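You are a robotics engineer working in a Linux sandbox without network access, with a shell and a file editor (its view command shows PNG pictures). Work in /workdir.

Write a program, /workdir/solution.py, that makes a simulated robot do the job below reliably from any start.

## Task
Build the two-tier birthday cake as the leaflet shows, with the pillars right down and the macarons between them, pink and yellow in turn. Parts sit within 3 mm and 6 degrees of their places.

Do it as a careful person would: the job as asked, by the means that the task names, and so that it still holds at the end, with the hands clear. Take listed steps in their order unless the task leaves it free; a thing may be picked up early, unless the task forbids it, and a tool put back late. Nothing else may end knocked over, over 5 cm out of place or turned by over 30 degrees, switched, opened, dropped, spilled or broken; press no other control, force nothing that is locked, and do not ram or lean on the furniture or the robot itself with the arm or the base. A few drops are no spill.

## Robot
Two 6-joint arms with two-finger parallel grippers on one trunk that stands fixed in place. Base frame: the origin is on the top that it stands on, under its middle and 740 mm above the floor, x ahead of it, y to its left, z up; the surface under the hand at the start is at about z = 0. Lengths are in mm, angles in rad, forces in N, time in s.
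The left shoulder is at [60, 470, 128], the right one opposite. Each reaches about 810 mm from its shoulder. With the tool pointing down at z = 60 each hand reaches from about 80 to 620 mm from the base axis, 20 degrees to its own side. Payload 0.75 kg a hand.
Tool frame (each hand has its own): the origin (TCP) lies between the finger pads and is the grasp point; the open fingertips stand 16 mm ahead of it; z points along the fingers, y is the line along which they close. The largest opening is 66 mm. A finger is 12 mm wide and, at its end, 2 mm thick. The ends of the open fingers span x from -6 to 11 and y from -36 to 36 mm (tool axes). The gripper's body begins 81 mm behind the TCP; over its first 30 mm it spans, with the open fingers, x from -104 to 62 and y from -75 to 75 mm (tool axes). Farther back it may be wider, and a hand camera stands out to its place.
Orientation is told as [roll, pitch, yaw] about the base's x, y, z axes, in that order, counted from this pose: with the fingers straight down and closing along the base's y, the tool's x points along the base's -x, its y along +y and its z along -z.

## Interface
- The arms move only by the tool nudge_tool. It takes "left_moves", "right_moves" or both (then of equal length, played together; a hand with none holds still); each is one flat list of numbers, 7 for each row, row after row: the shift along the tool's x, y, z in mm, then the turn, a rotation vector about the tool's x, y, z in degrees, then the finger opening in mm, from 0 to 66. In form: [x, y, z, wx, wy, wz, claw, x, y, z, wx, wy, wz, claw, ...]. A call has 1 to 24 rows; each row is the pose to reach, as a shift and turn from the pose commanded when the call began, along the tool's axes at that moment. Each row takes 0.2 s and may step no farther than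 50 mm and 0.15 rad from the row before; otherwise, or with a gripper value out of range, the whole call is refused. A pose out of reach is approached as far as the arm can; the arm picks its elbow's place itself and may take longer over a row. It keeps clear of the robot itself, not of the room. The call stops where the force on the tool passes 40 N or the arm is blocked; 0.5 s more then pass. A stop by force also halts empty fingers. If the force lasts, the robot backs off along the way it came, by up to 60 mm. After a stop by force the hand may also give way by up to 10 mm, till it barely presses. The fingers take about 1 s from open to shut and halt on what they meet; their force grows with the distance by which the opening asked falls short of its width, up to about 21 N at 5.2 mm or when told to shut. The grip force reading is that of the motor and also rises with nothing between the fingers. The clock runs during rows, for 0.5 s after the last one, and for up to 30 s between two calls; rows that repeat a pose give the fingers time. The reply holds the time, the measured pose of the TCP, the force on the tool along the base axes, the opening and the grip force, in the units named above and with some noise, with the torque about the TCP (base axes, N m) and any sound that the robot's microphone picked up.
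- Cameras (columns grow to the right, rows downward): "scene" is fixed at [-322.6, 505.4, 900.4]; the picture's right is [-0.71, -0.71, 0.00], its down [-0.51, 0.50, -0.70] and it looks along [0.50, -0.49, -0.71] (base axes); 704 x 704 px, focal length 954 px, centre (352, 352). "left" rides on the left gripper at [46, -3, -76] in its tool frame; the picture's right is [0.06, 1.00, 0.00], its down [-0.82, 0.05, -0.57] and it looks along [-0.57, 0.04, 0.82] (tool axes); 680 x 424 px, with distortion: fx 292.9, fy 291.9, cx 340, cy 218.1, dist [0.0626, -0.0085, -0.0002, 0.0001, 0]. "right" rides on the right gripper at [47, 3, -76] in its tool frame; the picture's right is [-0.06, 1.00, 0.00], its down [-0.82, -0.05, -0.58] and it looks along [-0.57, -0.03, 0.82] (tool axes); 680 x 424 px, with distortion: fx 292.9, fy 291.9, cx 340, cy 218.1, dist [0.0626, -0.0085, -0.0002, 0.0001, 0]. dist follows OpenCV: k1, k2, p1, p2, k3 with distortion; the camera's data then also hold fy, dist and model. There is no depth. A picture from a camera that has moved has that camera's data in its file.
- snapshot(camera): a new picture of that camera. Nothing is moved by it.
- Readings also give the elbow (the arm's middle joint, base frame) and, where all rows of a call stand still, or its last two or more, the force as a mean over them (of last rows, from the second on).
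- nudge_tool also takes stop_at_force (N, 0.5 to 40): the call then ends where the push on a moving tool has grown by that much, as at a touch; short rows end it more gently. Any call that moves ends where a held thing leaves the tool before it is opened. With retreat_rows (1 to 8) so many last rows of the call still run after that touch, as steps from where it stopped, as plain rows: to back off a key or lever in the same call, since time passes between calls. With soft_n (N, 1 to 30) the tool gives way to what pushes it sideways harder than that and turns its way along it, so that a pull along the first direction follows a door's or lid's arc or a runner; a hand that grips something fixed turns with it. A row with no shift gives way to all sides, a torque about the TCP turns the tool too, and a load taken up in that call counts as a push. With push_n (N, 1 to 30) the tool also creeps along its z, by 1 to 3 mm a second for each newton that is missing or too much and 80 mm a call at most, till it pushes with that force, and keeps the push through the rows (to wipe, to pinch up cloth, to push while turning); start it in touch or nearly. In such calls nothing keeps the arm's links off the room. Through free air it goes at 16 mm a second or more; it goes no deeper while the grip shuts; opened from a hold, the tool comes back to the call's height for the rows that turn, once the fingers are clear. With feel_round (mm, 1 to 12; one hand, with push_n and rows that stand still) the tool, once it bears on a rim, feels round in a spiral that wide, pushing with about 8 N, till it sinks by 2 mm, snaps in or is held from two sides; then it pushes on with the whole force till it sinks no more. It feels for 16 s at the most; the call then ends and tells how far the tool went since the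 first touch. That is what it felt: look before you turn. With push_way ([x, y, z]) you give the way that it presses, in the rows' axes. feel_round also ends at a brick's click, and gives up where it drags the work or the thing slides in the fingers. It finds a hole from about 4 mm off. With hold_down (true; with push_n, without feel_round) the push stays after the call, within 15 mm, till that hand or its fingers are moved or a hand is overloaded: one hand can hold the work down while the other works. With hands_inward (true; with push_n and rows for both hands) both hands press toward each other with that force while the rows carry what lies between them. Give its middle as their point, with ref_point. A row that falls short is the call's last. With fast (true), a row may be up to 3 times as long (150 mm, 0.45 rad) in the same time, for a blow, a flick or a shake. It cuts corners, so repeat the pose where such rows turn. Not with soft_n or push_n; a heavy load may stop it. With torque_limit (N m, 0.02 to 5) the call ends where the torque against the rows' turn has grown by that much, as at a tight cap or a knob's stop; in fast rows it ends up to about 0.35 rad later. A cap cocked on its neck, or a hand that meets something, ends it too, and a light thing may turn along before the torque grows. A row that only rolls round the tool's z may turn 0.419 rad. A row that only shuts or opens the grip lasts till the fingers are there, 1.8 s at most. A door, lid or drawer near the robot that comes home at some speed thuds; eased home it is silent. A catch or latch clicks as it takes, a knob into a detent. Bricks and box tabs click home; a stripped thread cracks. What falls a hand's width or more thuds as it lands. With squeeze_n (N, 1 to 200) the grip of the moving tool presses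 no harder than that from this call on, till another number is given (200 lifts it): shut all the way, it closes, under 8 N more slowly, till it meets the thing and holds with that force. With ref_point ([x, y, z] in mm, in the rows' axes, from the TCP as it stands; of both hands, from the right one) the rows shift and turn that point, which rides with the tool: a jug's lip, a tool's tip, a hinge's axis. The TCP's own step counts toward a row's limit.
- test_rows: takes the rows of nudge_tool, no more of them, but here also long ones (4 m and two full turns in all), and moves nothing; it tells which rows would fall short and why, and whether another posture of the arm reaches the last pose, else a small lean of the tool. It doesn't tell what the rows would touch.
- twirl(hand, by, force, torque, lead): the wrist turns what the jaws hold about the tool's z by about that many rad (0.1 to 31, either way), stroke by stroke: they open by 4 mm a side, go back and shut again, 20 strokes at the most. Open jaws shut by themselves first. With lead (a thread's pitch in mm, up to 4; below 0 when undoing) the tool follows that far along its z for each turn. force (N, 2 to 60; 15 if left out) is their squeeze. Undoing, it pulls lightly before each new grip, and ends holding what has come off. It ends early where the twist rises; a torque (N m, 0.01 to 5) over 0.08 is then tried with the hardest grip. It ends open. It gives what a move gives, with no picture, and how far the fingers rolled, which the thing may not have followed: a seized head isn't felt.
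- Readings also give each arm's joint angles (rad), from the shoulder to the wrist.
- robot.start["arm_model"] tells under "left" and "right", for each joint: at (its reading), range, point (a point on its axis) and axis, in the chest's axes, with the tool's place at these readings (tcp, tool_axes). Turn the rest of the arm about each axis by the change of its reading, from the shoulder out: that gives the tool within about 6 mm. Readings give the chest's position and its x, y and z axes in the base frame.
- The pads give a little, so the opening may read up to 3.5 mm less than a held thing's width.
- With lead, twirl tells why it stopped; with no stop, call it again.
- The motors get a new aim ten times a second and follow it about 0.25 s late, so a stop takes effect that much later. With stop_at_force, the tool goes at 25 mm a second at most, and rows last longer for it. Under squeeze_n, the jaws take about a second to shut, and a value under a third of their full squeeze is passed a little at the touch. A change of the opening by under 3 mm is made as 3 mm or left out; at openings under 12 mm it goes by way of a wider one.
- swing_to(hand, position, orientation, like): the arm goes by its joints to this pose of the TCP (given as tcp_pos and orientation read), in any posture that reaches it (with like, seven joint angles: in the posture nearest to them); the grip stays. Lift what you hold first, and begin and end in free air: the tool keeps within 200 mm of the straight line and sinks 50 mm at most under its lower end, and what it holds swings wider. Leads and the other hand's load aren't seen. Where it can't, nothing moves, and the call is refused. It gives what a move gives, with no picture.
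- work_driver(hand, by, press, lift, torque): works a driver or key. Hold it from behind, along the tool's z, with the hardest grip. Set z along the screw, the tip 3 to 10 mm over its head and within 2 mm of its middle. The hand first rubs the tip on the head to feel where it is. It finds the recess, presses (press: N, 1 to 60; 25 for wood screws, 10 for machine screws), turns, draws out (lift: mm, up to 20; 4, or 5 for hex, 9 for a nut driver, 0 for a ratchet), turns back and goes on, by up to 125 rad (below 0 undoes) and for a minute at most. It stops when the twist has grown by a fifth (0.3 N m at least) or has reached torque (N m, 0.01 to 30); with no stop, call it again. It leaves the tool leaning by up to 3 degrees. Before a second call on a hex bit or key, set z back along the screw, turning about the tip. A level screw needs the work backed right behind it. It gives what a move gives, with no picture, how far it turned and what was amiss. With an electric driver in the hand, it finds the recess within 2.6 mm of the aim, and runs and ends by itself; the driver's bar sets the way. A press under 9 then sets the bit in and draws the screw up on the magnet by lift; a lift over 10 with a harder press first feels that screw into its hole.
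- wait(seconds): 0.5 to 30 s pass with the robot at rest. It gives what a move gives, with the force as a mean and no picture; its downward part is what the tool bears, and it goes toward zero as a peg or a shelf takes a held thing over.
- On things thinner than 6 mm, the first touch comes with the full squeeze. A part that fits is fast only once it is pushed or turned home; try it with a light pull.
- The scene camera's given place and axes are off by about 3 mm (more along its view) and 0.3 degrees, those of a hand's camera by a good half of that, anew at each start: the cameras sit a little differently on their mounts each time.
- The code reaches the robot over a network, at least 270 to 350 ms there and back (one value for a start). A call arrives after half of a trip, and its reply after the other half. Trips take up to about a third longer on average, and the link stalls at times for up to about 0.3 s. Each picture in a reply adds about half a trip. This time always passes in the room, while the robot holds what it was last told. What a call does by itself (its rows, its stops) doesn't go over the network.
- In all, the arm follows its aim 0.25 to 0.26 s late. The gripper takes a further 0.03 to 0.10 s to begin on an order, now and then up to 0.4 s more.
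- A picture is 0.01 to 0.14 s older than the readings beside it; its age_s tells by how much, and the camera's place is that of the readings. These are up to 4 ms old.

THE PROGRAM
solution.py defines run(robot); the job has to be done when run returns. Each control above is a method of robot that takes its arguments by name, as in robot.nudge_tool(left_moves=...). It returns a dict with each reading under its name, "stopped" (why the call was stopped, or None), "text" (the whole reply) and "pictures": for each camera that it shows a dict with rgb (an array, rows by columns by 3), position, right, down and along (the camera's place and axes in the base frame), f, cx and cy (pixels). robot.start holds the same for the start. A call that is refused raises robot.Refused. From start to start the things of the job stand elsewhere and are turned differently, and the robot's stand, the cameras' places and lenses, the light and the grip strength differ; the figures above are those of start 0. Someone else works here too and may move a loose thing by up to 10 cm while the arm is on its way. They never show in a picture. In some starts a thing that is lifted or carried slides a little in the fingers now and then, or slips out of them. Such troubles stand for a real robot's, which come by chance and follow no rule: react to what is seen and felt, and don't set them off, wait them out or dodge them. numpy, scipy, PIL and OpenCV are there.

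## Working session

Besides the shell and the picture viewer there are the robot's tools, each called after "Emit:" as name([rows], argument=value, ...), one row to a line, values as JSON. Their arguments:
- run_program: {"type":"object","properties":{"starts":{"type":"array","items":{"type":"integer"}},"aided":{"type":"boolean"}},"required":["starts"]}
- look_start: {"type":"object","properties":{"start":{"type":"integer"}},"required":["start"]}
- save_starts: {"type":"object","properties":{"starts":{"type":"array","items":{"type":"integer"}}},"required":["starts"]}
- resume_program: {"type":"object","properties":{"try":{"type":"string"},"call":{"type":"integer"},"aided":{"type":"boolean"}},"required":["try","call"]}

Start 0 reads:
time_s: 0.0
left_tcp_pos: [337.4, 103.9, 233.7]
left_orientation: [0.018, 0.014, -0.005]
left_contact_force: [0.2, -0.3, -0.4]
left_ft_torque: [-0.05, -0.01, -0.03]
left_opening: 66.0
left_gripper_force: 0.0
left_joint angles: [0.922, 0.386, 0.0, 1.018, 0.0, 1.763, 0.916]
left_elbow: [161.9, 336.2, 383.1]
right_tcp_pos: [310.5, -168.7, 287.9]
right_orientation: [-0.014, 0.014, 0.005]
right_contact_force: [0.8, -0.6, -0.6]
right_ft_torque: [0.04, 0.02, -0.01]
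right_opening: 66.0
right_gripper_force: 0.0
right_joint angles: [0.878, 0.154, 0.0, 1.175, 0.002, 1.833, 0.871]
right_elbow: [127.0, -390.0, 415.2]
chest position: [0.0, -0.1, 127.9]
chest axes: [[1.0, -0.0002, 0.0], [0.0002, 1.0, 0.0], [0.0, 0.0, 1.0]]
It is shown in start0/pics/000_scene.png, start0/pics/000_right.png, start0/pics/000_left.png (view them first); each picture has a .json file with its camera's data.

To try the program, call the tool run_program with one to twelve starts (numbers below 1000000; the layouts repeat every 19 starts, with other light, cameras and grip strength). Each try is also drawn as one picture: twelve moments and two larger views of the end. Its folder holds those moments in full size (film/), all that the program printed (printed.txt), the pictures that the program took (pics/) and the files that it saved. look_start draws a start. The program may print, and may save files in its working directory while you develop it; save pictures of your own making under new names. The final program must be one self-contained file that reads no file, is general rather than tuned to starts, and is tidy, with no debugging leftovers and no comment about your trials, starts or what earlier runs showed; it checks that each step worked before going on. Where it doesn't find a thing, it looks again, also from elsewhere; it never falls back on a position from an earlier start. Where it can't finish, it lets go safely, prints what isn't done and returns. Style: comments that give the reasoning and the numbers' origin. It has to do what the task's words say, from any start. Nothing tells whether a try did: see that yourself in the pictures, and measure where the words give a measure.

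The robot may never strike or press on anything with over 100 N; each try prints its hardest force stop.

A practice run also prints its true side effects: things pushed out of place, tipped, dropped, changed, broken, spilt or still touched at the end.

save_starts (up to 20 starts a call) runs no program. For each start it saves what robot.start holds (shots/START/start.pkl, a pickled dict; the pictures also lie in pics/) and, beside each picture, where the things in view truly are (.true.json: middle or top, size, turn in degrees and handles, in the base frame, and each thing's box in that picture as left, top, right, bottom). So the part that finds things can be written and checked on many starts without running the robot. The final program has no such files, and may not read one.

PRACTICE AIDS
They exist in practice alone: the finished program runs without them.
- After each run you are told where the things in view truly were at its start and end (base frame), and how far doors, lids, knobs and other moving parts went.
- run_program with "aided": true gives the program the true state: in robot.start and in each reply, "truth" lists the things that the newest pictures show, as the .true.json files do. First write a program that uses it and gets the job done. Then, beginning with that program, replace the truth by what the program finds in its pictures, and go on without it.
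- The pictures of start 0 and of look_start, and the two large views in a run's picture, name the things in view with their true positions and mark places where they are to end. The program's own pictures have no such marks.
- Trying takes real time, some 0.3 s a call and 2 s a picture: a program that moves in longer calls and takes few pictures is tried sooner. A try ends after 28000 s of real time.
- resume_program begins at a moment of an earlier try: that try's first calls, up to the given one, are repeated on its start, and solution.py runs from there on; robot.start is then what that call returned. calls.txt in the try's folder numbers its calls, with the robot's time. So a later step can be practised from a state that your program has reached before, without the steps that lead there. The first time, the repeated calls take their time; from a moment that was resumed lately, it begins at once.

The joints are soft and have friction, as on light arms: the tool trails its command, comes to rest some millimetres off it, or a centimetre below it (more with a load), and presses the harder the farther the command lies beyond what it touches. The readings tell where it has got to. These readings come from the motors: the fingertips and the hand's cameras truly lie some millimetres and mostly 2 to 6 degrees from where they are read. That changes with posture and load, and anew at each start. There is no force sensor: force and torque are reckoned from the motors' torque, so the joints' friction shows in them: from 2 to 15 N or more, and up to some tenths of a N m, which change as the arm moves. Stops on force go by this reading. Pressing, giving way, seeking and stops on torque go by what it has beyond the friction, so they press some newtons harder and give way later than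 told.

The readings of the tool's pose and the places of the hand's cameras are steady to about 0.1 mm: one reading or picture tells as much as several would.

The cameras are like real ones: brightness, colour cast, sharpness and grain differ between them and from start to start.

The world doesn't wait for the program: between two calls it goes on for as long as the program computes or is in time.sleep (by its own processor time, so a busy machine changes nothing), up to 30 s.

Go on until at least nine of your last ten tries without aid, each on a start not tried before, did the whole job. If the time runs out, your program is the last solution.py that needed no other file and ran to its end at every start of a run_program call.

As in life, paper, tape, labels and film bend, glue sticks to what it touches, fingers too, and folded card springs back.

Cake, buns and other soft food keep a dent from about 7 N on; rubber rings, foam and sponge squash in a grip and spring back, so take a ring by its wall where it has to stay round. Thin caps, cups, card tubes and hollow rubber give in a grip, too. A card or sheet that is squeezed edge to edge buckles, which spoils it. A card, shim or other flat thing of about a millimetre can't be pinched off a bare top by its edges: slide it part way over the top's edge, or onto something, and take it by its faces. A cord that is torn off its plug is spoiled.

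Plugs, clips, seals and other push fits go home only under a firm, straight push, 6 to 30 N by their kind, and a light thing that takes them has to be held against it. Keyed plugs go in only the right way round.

```bash
cd /workdir && ls -laR . | head -50 && cat start0/pics/*.json; nproc; free -g; python3 -c "import cv2, scipy, numpy; print(cv2.__version__, scipy.__version__, numpy.__version__)"; python3 --version
```

```text
.:
total 16
drwxr-xr-x  4 agent agent 4096 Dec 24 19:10 .
drwxr-xr-x 22 root  root  4096 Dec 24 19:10 ..
drwxr-xr-x  2 agent agent 4096 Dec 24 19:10 pics
drwxr-xr-x  3 agent agent 4096 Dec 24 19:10 start0

./pics:
total 8
drwxr-xr-x 2 agent agent 4096 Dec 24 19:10 .
drwxr-xr-x 4 agent agent 4096 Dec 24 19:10 ..

./start0:
total 12
drwxr-xr-x 3 agent agent 4096 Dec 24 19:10 .
drwxr-xr-x 4 agent agent 4096 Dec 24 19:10 ..
drwxr-xr-x 2 agent agent 4096 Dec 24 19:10 pics

./start0/pics:
total 1488
drwxr-xr-x 2 agent agent   4096 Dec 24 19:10 .
drwxr-xr-x 3 agent agent   4096 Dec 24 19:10 ..
-rw-r--r-- 1 agent agent    274 Jan  1  1970 000_left.json
-rw-r--r-- 1 agent agent 304548 Jan  1  1970 000_left.png
-rw-r--r-- 1 agent agent    277 Jan  1  1970 000_right.json
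-rw-r--r-- 1 agent agent 410470 Jan  1  1970 000_right.png
-rw-r--r-- 1 agent agent    196 Jan  1  1970 000_scene.json
-rw-r--r-- 1 agent agent 780089 Jan  1  1970 000_scene.png
{"position": [291.9, 100.2, 310.6], "right": [-0.0541, 0.9984, 0.0169], "down": [0.8248, 0.0352, 0.5643], "along": [0.5628, 0.0444, -0.8254], "f": 292.9, "cx": 340.0, "cy": 218.1, "fy": 291.9, "dist": [0.0626, -0.0085, -0.0002, 0.0001, 0], "model": "radial", "age_s": 0.049}{"position": [264.5, -165.2, 363.8], "right": [0.0546, 0.9983, -0.0174], "down": [0.8243, -0.0353, 0.5651], "along": [0.5635, -0.0452, -0.8248], "f": 292.9, "cx": 340.0, "cy": 218.1, "fy": 291.9, "dist": [0.0626, -0.0085, -0.0002, 0.0001, 0], "model": "radial", "age_s": 0.053}{"position": [-322.6, 505.4, 900.4], "right": [-0.7053, -0.7089, 0.0], "down": [-0.5059, 0.5033, -0.7006], "along": [0.4967, -0.4941, -0.7136], "f": 954.2, "cx": 352.0, "cy": 352.0, "age_s": 0.08}2
               total        used        free      shared  buff/cache   available
Mem:               3           0           3           0           0           3
Swap:              0           0           0
4.12.0 1.16.1 2.3.5
Python 3.13.15
```

View /workdir/start0/pics/000_scene.png

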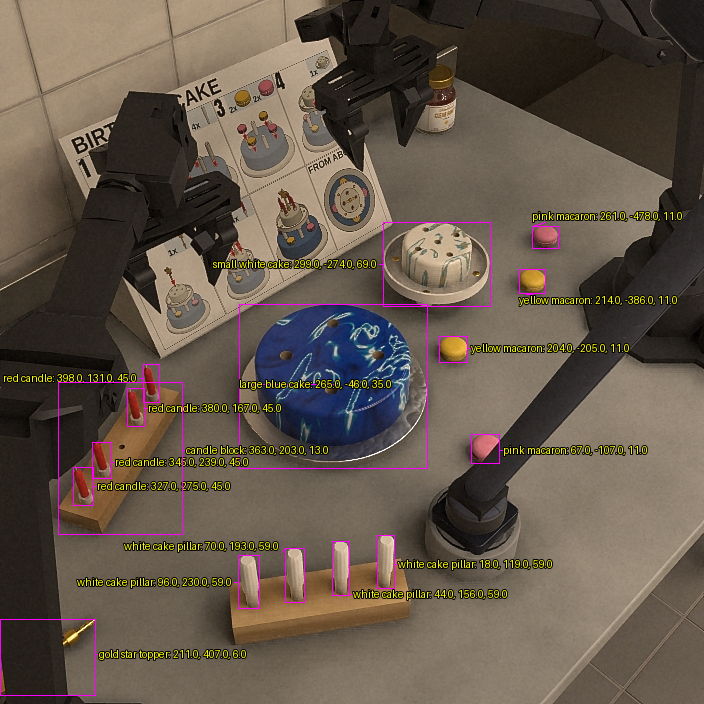

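View /workdir/start0/pics/000_left.png

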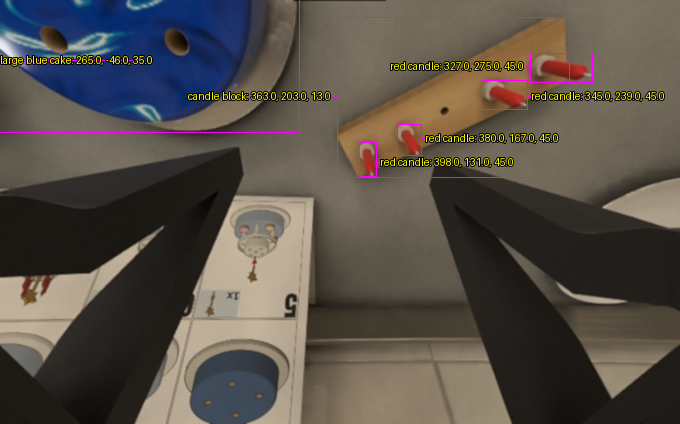

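View /workdir/start0/pics/000_right.png

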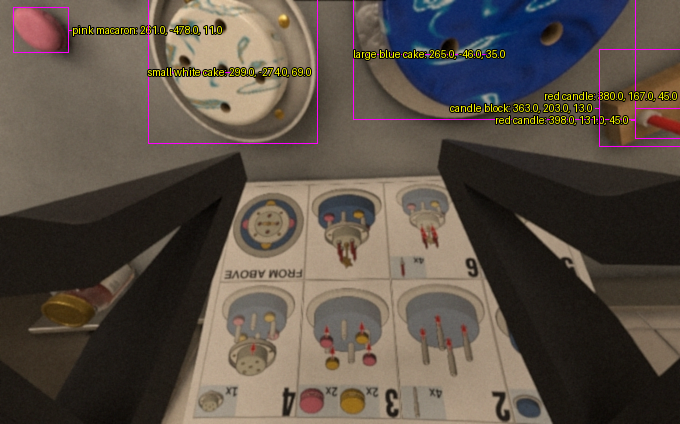

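Emit:
save_starts(starts=[0,1,2,3,4,5,6,7,8,9,10,11,12,13,14,15,16,17,18])

```text
shots/0: start.pkl, pics/000_scene.true.json, pics/000_right.true.json, pics/000_left.true.json
shots/1: start.pkl, pics/000_scene.true.json, pics/000_right.true.json, pics/000_left.true.json
shots/2: start.pkl, pics/000_scene.true.json, pics/000_right.true.json, pics/000_left.true.json
shots/3: start.pkl, pics/000_scene.true.json, pics/000_right.true.json, pics/000_left.true.json
shots/4: start.pkl, pics/000_scene.true.json, pics/000_right.true.json, pics/000_left.true.json
shots/5: start.pkl, pics/000_scene.true.json, pics/000_right.true.json, pics/000_left.true.json
shots/6: start.pkl, pics/000_scene.true.json, pics/000_right.true.json, pics/000_left.true.json
shots/7: start.pkl, pics/000_scene.true.json, pics/000_right.true.json, pics/000_left.true.json
shots/8: start.pkl, pics/000_scene.true.json, pics/000_right.true.json, pics/000_left.true.json
shots/9: start.pkl, pics/000_scene.true.json, pics/000_right.true.json, pics/000_left.true.json
shots/10: start.pkl, pics/000_scene.true.json, pics/000_right.true.json, pics/000_left.true.json
shots/11: start.pkl, pics/000_scene.true.json, pics/000_right.true.json, pics/000_left.true.json
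shots/12: start.pkl, pics/000_scene.true.json, pics/000_right.true.json, pics/000_left.true.json
shots/13: start.pkl, pics/000_scene.true.json, pics/000_right.true.json, pics/000_left.true.json
shots/14: start.pkl, pics/000_scene.true.json, pics/000_right.true.json, pics/000_left.true.json
shots/15: start.pkl, pics/000_scene.true.json, pics/000_right.true.json, pics/000_left.true.json
shots/16: start.pkl, pics/000_scene.true.json, pics/000_right.true.json, pics/000_left.true.json
shots/17: start.pkl, pics/000_scene.true.json, pics/000_right.true.json, pics/000_left.true.json
shots/18: start.pkl, pics/000_scene.true.json, pics/000_right.true.json, pics/000_left.true.json
```

```bash
cd /workdir && ls -R shots/0 && cat shots/0/pics/000_scene.true.json && python3 -c "
import pickle
s=pickle.load(open('shots/0/start.pkl','rb'))
for k,v in s.items():
    if k=='pictures':
        for c,p in v.items(): print(c,{kk:(vv if kk!='rgb' else vv.shape) for kk,vv in p.items()})
    else: print(k,':',v)
"
```

```text
shots/0:
pics
start.pkl

shots/0/pics:
000_left.json
000_left.png
000_left.true.json
000_right.json
000_right.png
000_right.true.json
000_scene.json
000_scene.png
000_scene.true.json
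{"time_s": 0.0, "things": [{"name": "large blue cake", "centre": [265.0, -46.0, 35.0], "size": [236.0, 236.0, 70.0], "yaw": -90.0, "tilt": 0, "foot_top_z": [0.0, 70.0], "box": [239, 304, 427, 468]}, {"name": "white cake pillar", "centre": [96.0, 230.0, 59.0], "size": [16.0, 16.0, 110.0], "yaw": -125.0, "tilt": 0, "foot_top_z": [4.0, 114.0], "box": [238, 555, 259, 608]}, {"name": "white cake pillar", "centre": [70.0, 193.0, 59.0], "size": [16.0, 16.0, 110.0], "yaw": -125.0, "tilt": 0, "foot_top_z": [4.0, 114.0], "box": [285, 548, 304, 602]}, {"name": "white cake pillar", "centre": [44.0, 156.0, 59.0], "size": [16.0, 16.0, 110.0], "yaw": -125.0, "tilt": 0, "foot_top_z": [4.0, 114.0], "box": [332, 541, 349, 595]}, {"name": "white cake pillar", "centre": [18.0, 119.0, 59.0], "size": [16.0, 16.0, 110.0], "yaw": -125.0, "tilt": 0, "foot_top_z": [4.0, 114.0], "box": [377, 535, 394, 588]}, {"name": "pink macaron", "centre": [67.0, -107.0, 11.0], "size": [36.0, 36.0, 21.0], "yaw": -16.0, "tilt": 0, "foot_top_z": [0.0, 21.0], "box": [471, 434, 499, 463]}, {"name": "yellow macaron", "centre": [204.0, -205.0, 11.0], "size": [36.0, 36.0, 21.0], "yaw": -86.0, "tilt": 0, "foot_top_z": [0.0, 21.0], "box": [439, 336, 467, 362]}, {"name": "pink macaron", "centre": [261.0, -478.0, 11.0], "size": [36.0, 36.0, 21.0], "yaw": -76.0, "tilt": 0, "foot_top_z": [0.0, 21.0], "box": [532, 226, 558, 248]}, {"name": "yellow macaron", "centre": [214.0, -386.0, 11.0], "size": [36.0, 36.0, 21.0], "yaw": 76.0, "tilt": 0, "foot_top_z": [0.0, 21.0], "box": [519, 269, 545, 293]}, {"name": "small white cake", "centre": [299.0, -274.0, 69.0], "size": [144.0, 144.0, 54.0], "yaw": -106.0, "tilt": 0, "foot_top_z": [42.0, 96.0], "box": [383, 222, 490, 306]}, {"name": "red candle", "centre": [327.0, 275.0, 45.0], "size":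 [14.0, 14.0, 81.0], "yaw": -64.0, "tilt": 0, "foot_top_z": [4.0, 85.0], "box": [73, 467, 93, 505]}, {"name": "red candle", "centre": [345.0, 239.0, 45.0], "size": [14.0, 14.0, 81.0], "yaw": -64.0, "tilt": 0, "foot_top_z": [4.0, 85.0], "box": [92, 442, 111, 478]}, {"name": "red candle", "centre": [380.0, 167.0, 45.0], "size": [14.0, 14.0, 81.0], "yaw": -64.0, "tilt": 0, "foot_top_z": [4.0, 85.0], "box": [127, 388, 144, 426]}, {"name": "red candle", "centre": [398.0, 131.0, 45.0], "size": [14.0, 14.0, 81.0], "yaw": -64.0, "tilt": 0, "foot_top_z": [4.0, 85.0], "box": [143, 364, 159, 402]}, {"name": "gold star topper", "centre": [211.0, 407.0, 6.0], "size": [40.0, 14.0, 116.0], "yaw": 178.0, "tilt": 92, "foot_top_z": [-3.0, 16.0], "box": [0, 619, 95, 695]}, {"name": "candle block", "centre": [363.0, 203.0, 13.0], "size": [200.0, 50.0, 26.0], "yaw": -64.0, "tilt": 0, "foot_top_z": [0.0, 26.0], "box": [58, 382, 182, 534]}]}stopped : None
text : time_s: 0.0
left_tcp_pos: [337.4, 103.9, 233.7]
left_orientation: [0.018, 0.014, -0.005]
left_contact_force: [0.2, -0.3, -0.4]
left_ft_torque: [-0.05, -0.01, -0.03]
left_opening: 66.0
left_gripper_force: 0.0
left_joint angles: [0.922, 0.386, 0.0, 1.018, 0.0, 1.763, 0.916]
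left_elbow: [161.9, 336.2, 383.1]
right_tcp_pos: [310.5, -168.7, 287.9]
right_orientation: [-0.014, 0.014, 0.005]
right_contact_force: [0.8, -0.6, -0.6]
right_ft_torque: [0.04, 0.02, -0.01]
right_opening: 66.0
right_gripper_force: 0.0
right_joint angles: [0.878, 0.154, 0.0, 1.175, 0.002, 1.833, 0.871]
right_elbow: [127.0, -390.0, 415.2]
chest position: [0.0, -0.1, 127.9]
chest axes: [[1.0, -0.0002, 0.0], [0.0002, 1.0, 0.0], [0.0, 0.0, 1.0]]
time_s : 0.0
left_tcp_pos : [337.4, 103.9, 233.7]
left_orientation : [0.018, 0.014, -0.005]
left_contact_force : [0.2, -0.3, -0.4]
left_ft_torque : [-0.05, -0.01, -0.03]
left_opening : 66.0
left_gripper_force : 0.0
left_joint angles : [0.922, 0.386, 0.0, 1.018, 0.0, 1.763, 0.916]
left_elbow : [161.9, 336.2, 383.1]
right_tcp_pos : [310.5, -168.7, 287.9]
right_orientation : [-0.014, 0.014, 0.005]
right_contact_force : [0.8, -0.6, -0.6]
right_ft_torque : [0.04, 0.02, -0.01]
right_opening : 66.0
right_gripper_force : 0.0
right_joint angles : [0.878, 0.154, 0.0, 1.175, 0.002, 1.833, 0.871]
right_elbow : [127.0, -390.0, 415.2]
chest position : [0.0, -0.1, 127.9]
chest axes : [[1.0, -0.0002, 0.0], [0.0002, 1.0, 0.0], [0.0, 0.0, 1.0]]
scene {'position': array([-322.6,  505.4,  900.4]), 'right': array([-0.7053, -0.7089,  0.    ]), 'down': array([-0.5059,  0.5033, -0.7006]), 'along': array([ 0.4967, -0.4941, -0.7136]), 'f': 954.2, 'cx': 352.0, 'cy': 352.0, 'age_s': 0.08, 'rgb': (704, 704, 3)}
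right {'position': array([ 264.5, -165.2,  363.8]), 'right': array([ 0.0546,  0.9983, -0.0174]), 'down': array([ 0.8243, -0.0353,  0.5651]), 'along': array([ 0.5635, -0.0452, -0.8248]), 'f': 292.9, 'cx': 340.0, 'cy': 218.1, 'fy': 291.9, 'dist': array([ 0.0626, -0.0085, -0.0002,  0.0001,  0.    ]), 'model': 'radial', 'age_s': 0.053, 'rgb': (424, 680, 3)}
left {'position': array([291.9, 100.2, 310.6]), 'right': array([-0.0541,  0.9984,  0.0169]), 'down': array([0.8248, 0.0352, 0.5643]), 'along': array([ 0.5628,  0.0444, -0.8254]), 'f': 292.9, 'cx': 340.0, 'cy': 218.1, 'fy': 291.9, 'dist': array([ 0.0626, -0.0085, -0.0002,  0.0001,  0.    ]), 'model': 'radial', 'age_s': 0.049, 'rgb': (424, 680, 3)}
arm_model : {'left': {'at': [0.92206, 0.38624, 0.0, 1.01683, 0.00087, 1.76191, 0.91682], 'range': [[-3.05433, 3.05433], [-1.81514, 1.22173], [0.0, 0.0], [0.03491, 3.10669], [-3.05433, 3.05433], [-1.8326, 2.19911], [-3.05433, 3.05433]], 'point': [[60.0, 470.0, -48.0], [60.0, 470.0, 0.0], [60.0, 470.0, 0.0], [161.6, 336.0, 255.5], [280.8, 178.9, 288.9], [340.4, 100.3, 305.5], [338.8, 102.2, 200.8]], 'axis': [[0.0, 0.0, -1.0], [0.7968, 0.6043, 0.0], [0.0, 0.0, 0.0], [0.7968, 0.6043, 0.0], [-0.5958, 0.7856, -0.1669], [0.7969, 0.6041, -0.0008], [0.0149, -0.0182, 0.9997]], 'slides': [False, False, False, False, False, False, False], 'tcp': [337.5, 103.9, 105.9], 'tool_axes': [[-0.9999, 0.0044, 0.0141], [0.0047, 0.9998, 0.0181], [-0.0141, 0.0182, -0.9997]]}, 'right': {'at': [0.87703, 0.15324, 0.0, 1.17496, 0.0014, 1.83329, 0.87092], 'range': [[-3.05433, 3.05433], [-1.81514, 1.22173], [0.0, 0.0], [0.03491, 3.10669], [-3.05433, 3.05433], [-1.8326, 2.19911], [-3.05433, 3.05433]], 'point': [[60.0, -470.0, -48.0], [60.0, -470.0, 0.0], [60.0, -470.0, 0.0], [126.9, -389.5, 287.4], [251.0, -240.3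, 335.5], [313.1, -165.6, 359.5], [311.7, -167.2, 254.8]], 'axis': [[0.0, 0.0, 1.0], [-0.7689, 0.6394, 0.0], [0.0, 0.0, 0.0], [-0.7689, 0.6394, 0.0], [0.6207, 0.7463, 0.2402], [-0.7691, 0.6392, 0.0014], [-0.0138, -0.0145, -0.9998]], 'slides': [False, False, False, False, False, False, False], 'tcp': [310.4, -168.5, 159.8], 'tool_axes': [[-0.9999, -0.0056, 0.0131], [-0.0058, 0.9999, -0.0144], [-0.013, -0.0145, -0.9998]]}}
```

```bash
cd /workdir && python3 -c "
import pickle,json,numpy as np,cv2
from PIL import Image
ims=[]
for i in range(19):
    s=pickle.load(open(f'shots/{i}/start.pkl','rb'))
    ims.append(s['pictures']['scene']['rgb'] if 'pictures' in s else s['scene']['rgb'])
    print('=====',i, s['left_tcp_pos'], s['right_tcp_pos'], s['chest position'], s['arm_model']['left']['point'][0],s['arm_model']['right']['point'][0])
    c=json.load(open(f'shots/{i}/pics/000_scene.json')); print(c)
    for t in json.load(open(f'shots/{i}/pics/000_scene.true.json'))['things']:
        print('  ',t['name'],t['centre'],t['size'],t['yaw'],t['tilt'],t['foot_top_z'])
import os
os.makedirs('v',exist_ok=True)
for k in range(5):
    g=ims[k*4:k*4+4]
    while len(g)<4: g.append(np.zeros_like(ims[0]))
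    Image.fromarray(np.vstack([np.hstack(g[:2]),np.hstack(g[2:])])).save(f'v/m{k}.png')
" > v_list.txt; head -130 v_list.txt
```

```text
===== 0 [337.4, 103.9, 233.7] [310.5, -168.7, 287.9] [0.0, -0.1, 127.9] [60.0, 470.0, -48.0] [60.0, -470.0, -48.0]
{'position': [-322.6, 505.4, 900.4], 'right': [-0.7053, -0.7089, 0.0], 'down': [-0.5059, 0.5033, -0.7006], 'along': [0.4967, -0.4941, -0.7136], 'f': 954.2, 'cx': 352.0, 'cy': 352.0, 'age_s': 0.08}
   large blue cake [265.0, -46.0, 35.0] [236.0, 236.0, 70.0] -90.0 0 [0.0, 70.0]
   white cake pillar [96.0, 230.0, 59.0] [16.0, 16.0, 110.0] -125.0 0 [4.0, 114.0]
   white cake pillar [70.0, 193.0, 59.0] [16.0, 16.0, 110.0] -125.0 0 [4.0, 114.0]
   white cake pillar [44.0, 156.0, 59.0] [16.0, 16.0, 110.0] -125.0 0 [4.0, 114.0]
   white cake pillar [18.0, 119.0, 59.0] [16.0, 16.0, 110.0] -125.0 0 [4.0, 114.0]
   pink macaron [67.0, -107.0, 11.0] [36.0, 36.0, 21.0] -16.0 0 [0.0, 21.0]
   yellow macaron [204.0, -205.0, 11.0] [36.0, 36.0, 21.0] -86.0 0 [0.0, 21.0]
   pink macaron [261.0, -478.0, 11.0] [36.0, 36.0, 21.0] -76.0 0 [0.0, 21.0]
   yellow macaron [214.0, -386.0, 11.0] [36.0, 36.0, 21.0] 76.0 0 [0.0, 21.0]
   small white cake [299.0, -274.0, 69.0] [144.0, 144.0, 54.0] -106.0 0 [42.0, 96.0]
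   red candle [327.0, 275.0, 45.0] [14.0, 14.0, 81.0] -64.0 0 [4.0, 85.0]
   red candle [345.0, 239.0, 45.0] [14.0, 14.0, 81.0] -64.0 0 [4.0, 85.0]
   red candle [380.0, 167.0, 45.0] [14.0, 14.0, 81.0] -64.0 0 [4.0, 85.0]
   red candle [398.0, 131.0, 45.0] [14.0, 14.0, 81.0] -64.0 0 [4.0, 85.0]
   gold star topper [211.0, 407.0, 6.0] [40.0, 14.0, 116.0] 178.0 92 [-3.0, 16.0]
   candle block [363.0, 203.0, 13.0] [200.0, 50.0, 26.0] -64.0 0 [0.0, 26.0]
===== 1 [345.0, 236.1, 235.3] [340.8, -87.5, 234.1] [0.0, 0.1, 127.9] [60.0, 470.0, -48.0] [60.0, -470.0, -48.0]
{'position': [-306.5, -420.3, 649.9], 'right': [0.6806, -0.7326, 0.0], 'down': [-0.454, -0.4218, -0.7849], 'along': [0.575, 0.5342, -0.6197], 'f': 589.1, 'cx': 352.0, 'cy': 352.0, 'age_s': 0.1}
   large blue cake [299.0, 59.0, 35.0] [236.0, 236.0, 70.0] -92.0 0 [0.0, 70.0]
   white cake pillar [221.0, 380.0, 59.0] [16.0, 16.0, 110.0] -100.0 0 [4.0, 114.0]
   white cake pillar [213.0, 336.0, 59.0] [16.0, 16.0, 110.0] -100.0 0 [4.0, 114.0]
   white cake pillar [205.0, 291.0, 59.0] [16.0, 16.0, 110.0] -100.0 0 [4.0, 114.0]
   white cake pillar [197.0, 247.0, 59.0] [16.0, 16.0, 110.0] -100.0 0 [4.0, 114.0]
   pink macaron [351.0, -106.0, 11.0] [36.0, 36.0, 21.0] -82.0 0 [0.0, 21.0]
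   yellow macaron [178.0, -178.0, 11.0] [36.0, 36.0, 21.0] -75.0 0 [0.0, 21.0]
   pink macaron [144.0, -273.0, 11.0] [36.0, 36.0, 21.0] -129.0 0 [0.0, 21.0]
   yellow macaron [207.0, -266.0, 11.0] [36.0, 36.0, 21.0] -84.0 0 [0.0, 21.0]
   small white cake [356.0, -193.0, 69.0] [144.0, 144.0, 54.0] -102.0 0 [42.0, 96.0]
   red candle [337.0, 411.0, 45.0] [14.0, 14.0, 81.0] -69.0 0 [4.0, 85.0]
   red candle [352.0, 373.0, 45.0] [14.0, 14.0, 81.0] -69.0 0 [4.0, 85.0]
   red candle [380.0, 298.0, 45.0] [14.0, 14.0, 81.0] -69.0 0 [4.0, 85.0]
   red candle [394.0, 261.0, 45.0] [14.0, 14.0, 81.0] -69.0 0 [4.0, 85.0]
   gold star topper [440.0, 256.0, 6.0] [40.0, 14.0, 116.0] -166.0 92 [-3.0, 16.0]
   steel riser ring [356.0, -193.0, 25.0] [77.0, 77.0, 50.0] -102.0 0 [0.0, 50.0]
===== 2 [287.4, 13.4, 234.3] [303.5, -288.1, 290.1] [-0.2, 0.1, 128.0] [60.0, 470.0, -48.0] [60.0, -470.0, -48.0]
{'position': [-71.3, 120.5, 1329.7], 'right': [-0.5436, -0.8393, 0.0], 'down': [-0.7934, 0.5139, -0.3263], 'along': [0.2739, -0.1774, -0.9453], 'f': 967.1, 'cx': 352.0, 'cy': 352.0, 'age_s': 0.03}
   large blue cake [292.0, -92.0, 35.0] [236.0, 236.0, 70.0] 86.0 0 [0.0, 70.0]
   white cake pillar [302.0, 218.0, 59.0] [16.0, 16.0, 110.0] -84.0 0 [4.0, 114.0]
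   white cake pillar [307.0, 174.0, 59.0] [16.0, 16.0, 110.0] -84.0 0 [4.0, 114.0]
   white cake pillar [312.0, 129.0, 59.0] [16.0, 16.0, 110.0] -84.0 0 [4.0, 114.0]
   white cake pillar [317.0, 84.0, 59.0] [16.0, 16.0, 110.0] -84.0 0 [4.0, 114.0]
   pink macaron [260.0, -258.0, 11.0] [36.0, 36.0, 21.0] -117.0 0 [0.0, 21.0]
   yellow macaron [357.0, -297.0, 11.0] [36.0, 36.0, 21.0] -61.0 0 [0.0, 21.0]
   pink macaron [197.0, -382.0, 11.0] [36.0, 36.0, 21.0] -125.0 0 [0.0, 21.0]
   yellow macaron [281.0, -448.0, 11.0] [36.0, 36.0, 21.0] -112.0 0 [0.0, 21.0]
   small white cake [380.0, -386.0, 69.0] [144.0, 144.0, 54.0] -110.0 0 [42.0, 96.0]
   red candle [398.0, 249.0, 45.0] [14.0, 14.0, 81.0] -86.0 0 [4.0, 85.0]
   red candle [401.0, 209.0, 45.0] [14.0, 14.0, 81.0] -86.0 0 [4.0, 85.0]
   red candle [406.0, 129.0, 45.0] [14.0, 14.0, 81.0] -86.0 0 [4.0, 85.0]
   red candle [409.0, 89.0, 45.0] [14.0, 14.0, 81.0] -86.0 0 [4.0, 85.0]
   gold star topper [491.0, -70.0, 6.0] [40.0, 14.0, 116.0] 39.0 92 [-3.0, 16.0]
   pillar block [309.0, 151.0, 18.0] [180.0, 50.0, 36.0] -84.0 0 [0.0, 36.0]
===== 3 [309.6, 172.0, 281.0] [319.1, -150.8, 235.1] [0.0, 0.0, 128.1] [60.0, 470.0, -48.0] [60.0, -470.0, -48.0]
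{'position': [-184.6, 412.9, 884.0], 'right': [-0.7269, -0.6867, 0.0], 'down': [-0.5495, 0.5817, -0.5997], 'along': [0.4118, -0.4359, -0.8003], 'f': 802.4, 'cx': 352.0, 'cy': 352.0, 'age_s': 0.053}
   large blue cake [328.0, 19.0, 35.0] [236.0, 236.0, 70.0] -87.0 0 [0.0, 70.0]
   white cake pillar [191.0, 356.0, 59.0] [16.0, 16.0, 110.0] -99.0 0 [4.0, 114.0]
   white cake pillar [184.0, 312.0, 59.0] [16.0, 16.0, 110.0] -99.0 0 [4.0, 114.0]
   white cake pillar [176.0, 267.0, 59.0] [16.0, 16.0, 110.0] -99.0 0 [4.0, 114.0]
   white cake pillar [169.0, 223.0, 59.0] [16.0, 16.0, 110.0] -99.0 0 [4.0, 114.0]
   pink macaron [94.0, -97.0, 11.0] [36.0, 36.0, 21.0] -152.0 0 [0.0, 21.0]
   yellow macaron [136.0, -255.0, 11.0] [36.0, 36.0, 21.0] -123.0 0 [0.0, 21.0]
   pink macaron [268.0, -364.0, 11.0] [36.0, 36.0, 21.0] -86.0 0 [0.0, 21.0]
   yellow macaron [210.0, -200.0, 11.0] [36.0, 36.0, 21.0] -115.0 0 [0.0, 21.0]
   small white cake [315.0, -212.0, 69.0] [144.0, 144.0, 54.0] -92.0 0 [42.0, 96.0]
   red candle [290.0, 344.0, 45.0] [14.0, 14.0, 81.0] -90.0 0 [4.0, 85.0]
   red candle [291.0, 304.0, 45.0] [14.0, 14.0, 81.0] -90.0 0 [4.0, 85.0]
   red candle [291.0, 224.0, 45.0] [14.0, 14.0, 81.0] -90.0 0 [4.0, 85.0]
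   red candle [291.0, 184.0, 45.0] [14.0, 14.0, 81.0] -90.0 0 [4.0, 85.0]
   gold star topper [433.0, 282.0, 6.0] [40.0, 14.0, 116.0] -87.0 92 [-3.0, 16.0]
   steel riser ring [315.0, -212.0, 25.0] [77.0, 77.0, 50.0] -92.0 0 [0.0, 50.0]
===== 4 [331.1, 122.7, 234.3] [328.5, -127.1, 263.6] [-0.0, -0.2, 128.1] [60.0, 470.0, -48.0] [60.0, -470.0, -48.0]
{'position': [-386.2, -581.6, 558.1], 'right': [0.6191, -0.7853, 0.0], 'down': [-0.3249, -0.2562, -0.9104], 'along': [0.7149, 0.5636, -0.4138], 'f': 695.2, 'cx': 352.0, 'cy': 352.0, 'age_s': 0.105}
   large blue cake [368.0, 6.0, 35.0] [236.0, 236.0, 70.0] -96.0 0 [0.0, 70.0]
   white cake pillar [318.0, 321.0, 59.0] [16.0, 16.0, 110.0] -85.0 0 [4.0, 114.0]
   white cake pillar [322.0, 276.0, 59.0] [16.0, 16.0, 110.0] -85.0 0 [4.0, 114.0]
   white cake pillar [325.0, 232.0, 59.0] [16.0, 16.0, 110.0] -85.0 0 [4.0, 114.0]
   white cake pillar [329.0, 187.0, 59.0] [16.0, 16.0, 110.0] -85.0 0 [4.0, 114.0]
   pink macaron [137.0, -96.0, 11.0] [36.0, 36.0, 21.0] -107.0 0 [0.0, 21.0]
   yellow macaron [203.0, -185.0, 11.0] [36.0, 36.0, 21.0] -84.0 0 [0.0, 21.0]
   pink macaron [381.0, -388.0, 11.0] [36.0, 36.0, 21.0] 115.0 0 [0.0, 21.0]
   yellow macaron [270.0, -257.0, 11.0] [36.0, 36.0, 21.0] -82.0 0 [0.0, 21.0]
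   small white cake [370.0, -272.0, 69.0] [144.0, 144.0, 54.0] -71.0 0 [42.0, 96.0]
   red candle [422.0, 332.0, 45.0] [14.0, 14.0, 81.0] -82.0 0 [4.0, 85.0]
   red candle [428.0, 293.0, 45.0] [14.0, 14.0, 81.0] -82.0 0 [4.0, 85.0]
   red candle [439.0, 213.0, 45.0] [14.0, 14.0, 81.0] -82.0 0 [4.0, 85.0]
   red candle [445.0, 174.0, 45.0] [14.0, 14.0, 81.0] -82.0 0 [4.0, 85.0]
   gold star topper [304.0, 435.0, 6.0] [40.0, 14.0, 116.0] -116.0 92 [-3.0, 16.0]
   pillar block [324.0, 254.0, 18.0] [180.0, 50.0, 36.0] -85.0 0 [0.0, 36.0]
===== 5 [317.9, 153.7, 234.9] [334.2, -110.6, 234.4] [0.1, -0.1, 128.0] [60.0, 470.0, -48.0] [60.0, -470.0, -48.0]
{'position': [-187.5, -372.0, 907.0], 'right': [0.744, -0.6681, 0.0], 'down': [-0.5657, -0.6299, -0.5322], 'along': [0.3556, 0.396, -0.8466], 'f': 689.9, 'cx': 352.0, 'cy': 352.0, 'age_s': 0.045}
   large blue cake [223.0, 12.0, 35.0] [236.0, 236.0, 70.0] -90.0 0 [0.0, 70.0]
   white cake pillar [133.0, 321.0, 59.0] [16.0, 16.0, 110.0] -60.0 0 [4.0, 114.0]
   white cake pillar [156.0, 282.0, 59.0] [16.0, 16.0, 110.0] -60.0 0 [4.0, 114.0]
   white cake pillar [179.0, 243.0, 59.0] [16.0, 16.0, 110.0] -60.0 0 [4.0, 114.0]
   white cake pillar [202.0, 204.0, 59.0] [16.0, 16.0, 110.0] -60.0 0 [4.0, 114.0]
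   pink macaron [119.0, -168.0, 11.0] [36.0, 36.0, 21.0] -81.0 0 [0.0, 21.0]
   yellow macaron [236.0, -153.0, 11.0] [36.0, 36.0, 21.0] 92.0 0 [0.0, 21.0]
   pink macaron [61.0, -297.0, 11.0] [36.0, 36.0, 21.0] -10.0 0 [0.0, 21.0]
   yellow macaron [289.0, -360.0, 11.0] [36.0, 36.0, 21.0] -66.0 0 [0.0, 21.0]
   small white cake [277.0, -246.0, 69.0] [144.0, 144.0, 54.0] -93.0 0 [42.0, 96.0]
   red candle [283.0, 365.0, 45.0] [14.0, 14.0, 81.0] -85.0 0 [4.0, 85.0]
   red candle [286.0, 326.0, 45.0] [14.0, 14.0, 81.0] -85.0 0 [4.0, 85.0]
   red candle [293.0, 246.0, 45.0] [14.0, 14.0, 81.0] -85.0 0 [4.0, 85.0]
   red candle [297.0, 206.0, 45.0] [14.0, 14.0, 81.0] -85.0 0 [4.0, 85.0]
   gold star topper [393.0, 118.0, 6.0] [40.0, 14.0, 116.0] -39.0 92 [-3.0, 16.0]
   cake leaflet [544.0, -50.0, 133.0] [420.0, 193.0, 265.0] -89.0 0 [0.0, 265.0]
===== 6 [328.7, 128.3, 234.4] [352.7, -223.6, 235.7] [0.0, 0.1, 128.0] [60.0, 470.0, -48.0] [60.0, -470.0, -48.0]
{'position': [101.8, 575.1, 768.3], 'right': [-0.9435, -0.3314, 0.0], 'down': [-0.2437, 0.6938, -0.6777], 'along': [0.2246, -0.6394, -0.7353], 'f': 784.1, 'cx': 352.0, 'cy': 352.0, 'age_s': 0.054}
   large blue cake [364.0, -35.0, 35.0] [236.0, 236.0, 70.0] -86.0 0 [0.0, 70.0]
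   white cake pillar [331.0, 317.0, 59.0] [16.0, 16.0, 110.0] -101.0 0 [4.0, 114.0]
   white cake pillar [323.0, 273.0, 59.0] [16.0, 16.0, 110.0] -101.0 0 [4.0, 114.0]
   white cake pillar [314.0, 228.0, 59.0] [16.0, 16.0, 110.0] -101.0 0 [4.0, 114.0]
   white cake pillar [306.0, 184.0, 59.0] [16.0, 16.0, 110.0] -101.0 0 [4.0, 114.0]
   pink macaron [164.0, -135.0, 11.0] [36.0, 36.0, 21.0] -165.0 0 [0.0, 21.0]
   yellow macaron [301.0, -239.0, 11.0] [36.0, 36.0, 21.0] -99.0 0 [0.0, 21.0]
   pink macaron [303.0, -451.0, 11.0] [36.0, 36.0, 21.0] -94.0 0 [0.0, 21.0]
   yellow macaron [172.0, -341.0, 11.0] [36.0, 36.0, 21.0] -64.0 0 [0.0, 21.0]
   small white cake [384.0, -292.0, 69.0] [144.0, 144.0, 54.0] -96.0 0 [42.0, 96.0]
   red candle [432.0, 297.0, 45.0] [14.0, 14.0, 81.0] -82.0 0 [4.0, 85.0]
   red candle [438.0, 258.0, 45.0] [14.0, 14.0, 81.0] -82.0 0 [4.0, 85.0]
   red candle [450.0, 178.0, 45.0] [14.0, 14.0, 81.0] -82.0 0 [4.0, 85.0]
   red candle [455.0, 139.0, 45.0] [14.0, 14.0, 81.0] -82.0 0 [4.0, 85.0]
   steel riser ring [384.0, -292.0, 25.0] [77.0, 77.0, 50.0] -96.0 0 [0.0, 50.0]
   pillar block [318.0, 250.0, 18.0] [180.0, 50.0, 36.0] -101.0 0 [0.0, 36.0]
===== 7 [361.7, 290.9, 265.5] [348.9, -48.4, 233.6] [0.1, 0.2, 128.0] [60.0, 470.0, -48.0] [60.0, -470.0, -48.0]
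{'position': [-425.1, -981.7, 1360.3], 'right': [0.8511, -0.525, 0.0], 'down': [-0.3795, -0.6152, -0.691], 'along': [0.3628, 0.5881, -0.7229], 'f': 967.1, 'cx': 352.0, 'cy': 352.0, 'age_s': 0.088}
   large blue cake [243.0, 63.0, 35.0] [236.0, 236.0, 70.0] -94.0 0 [0.0, 70.0]
   white cake pillar [182.0, 365.0, 59.0] [16.0, 16.0, 110.0] -74.0 0 [4.0, 114.0]
```

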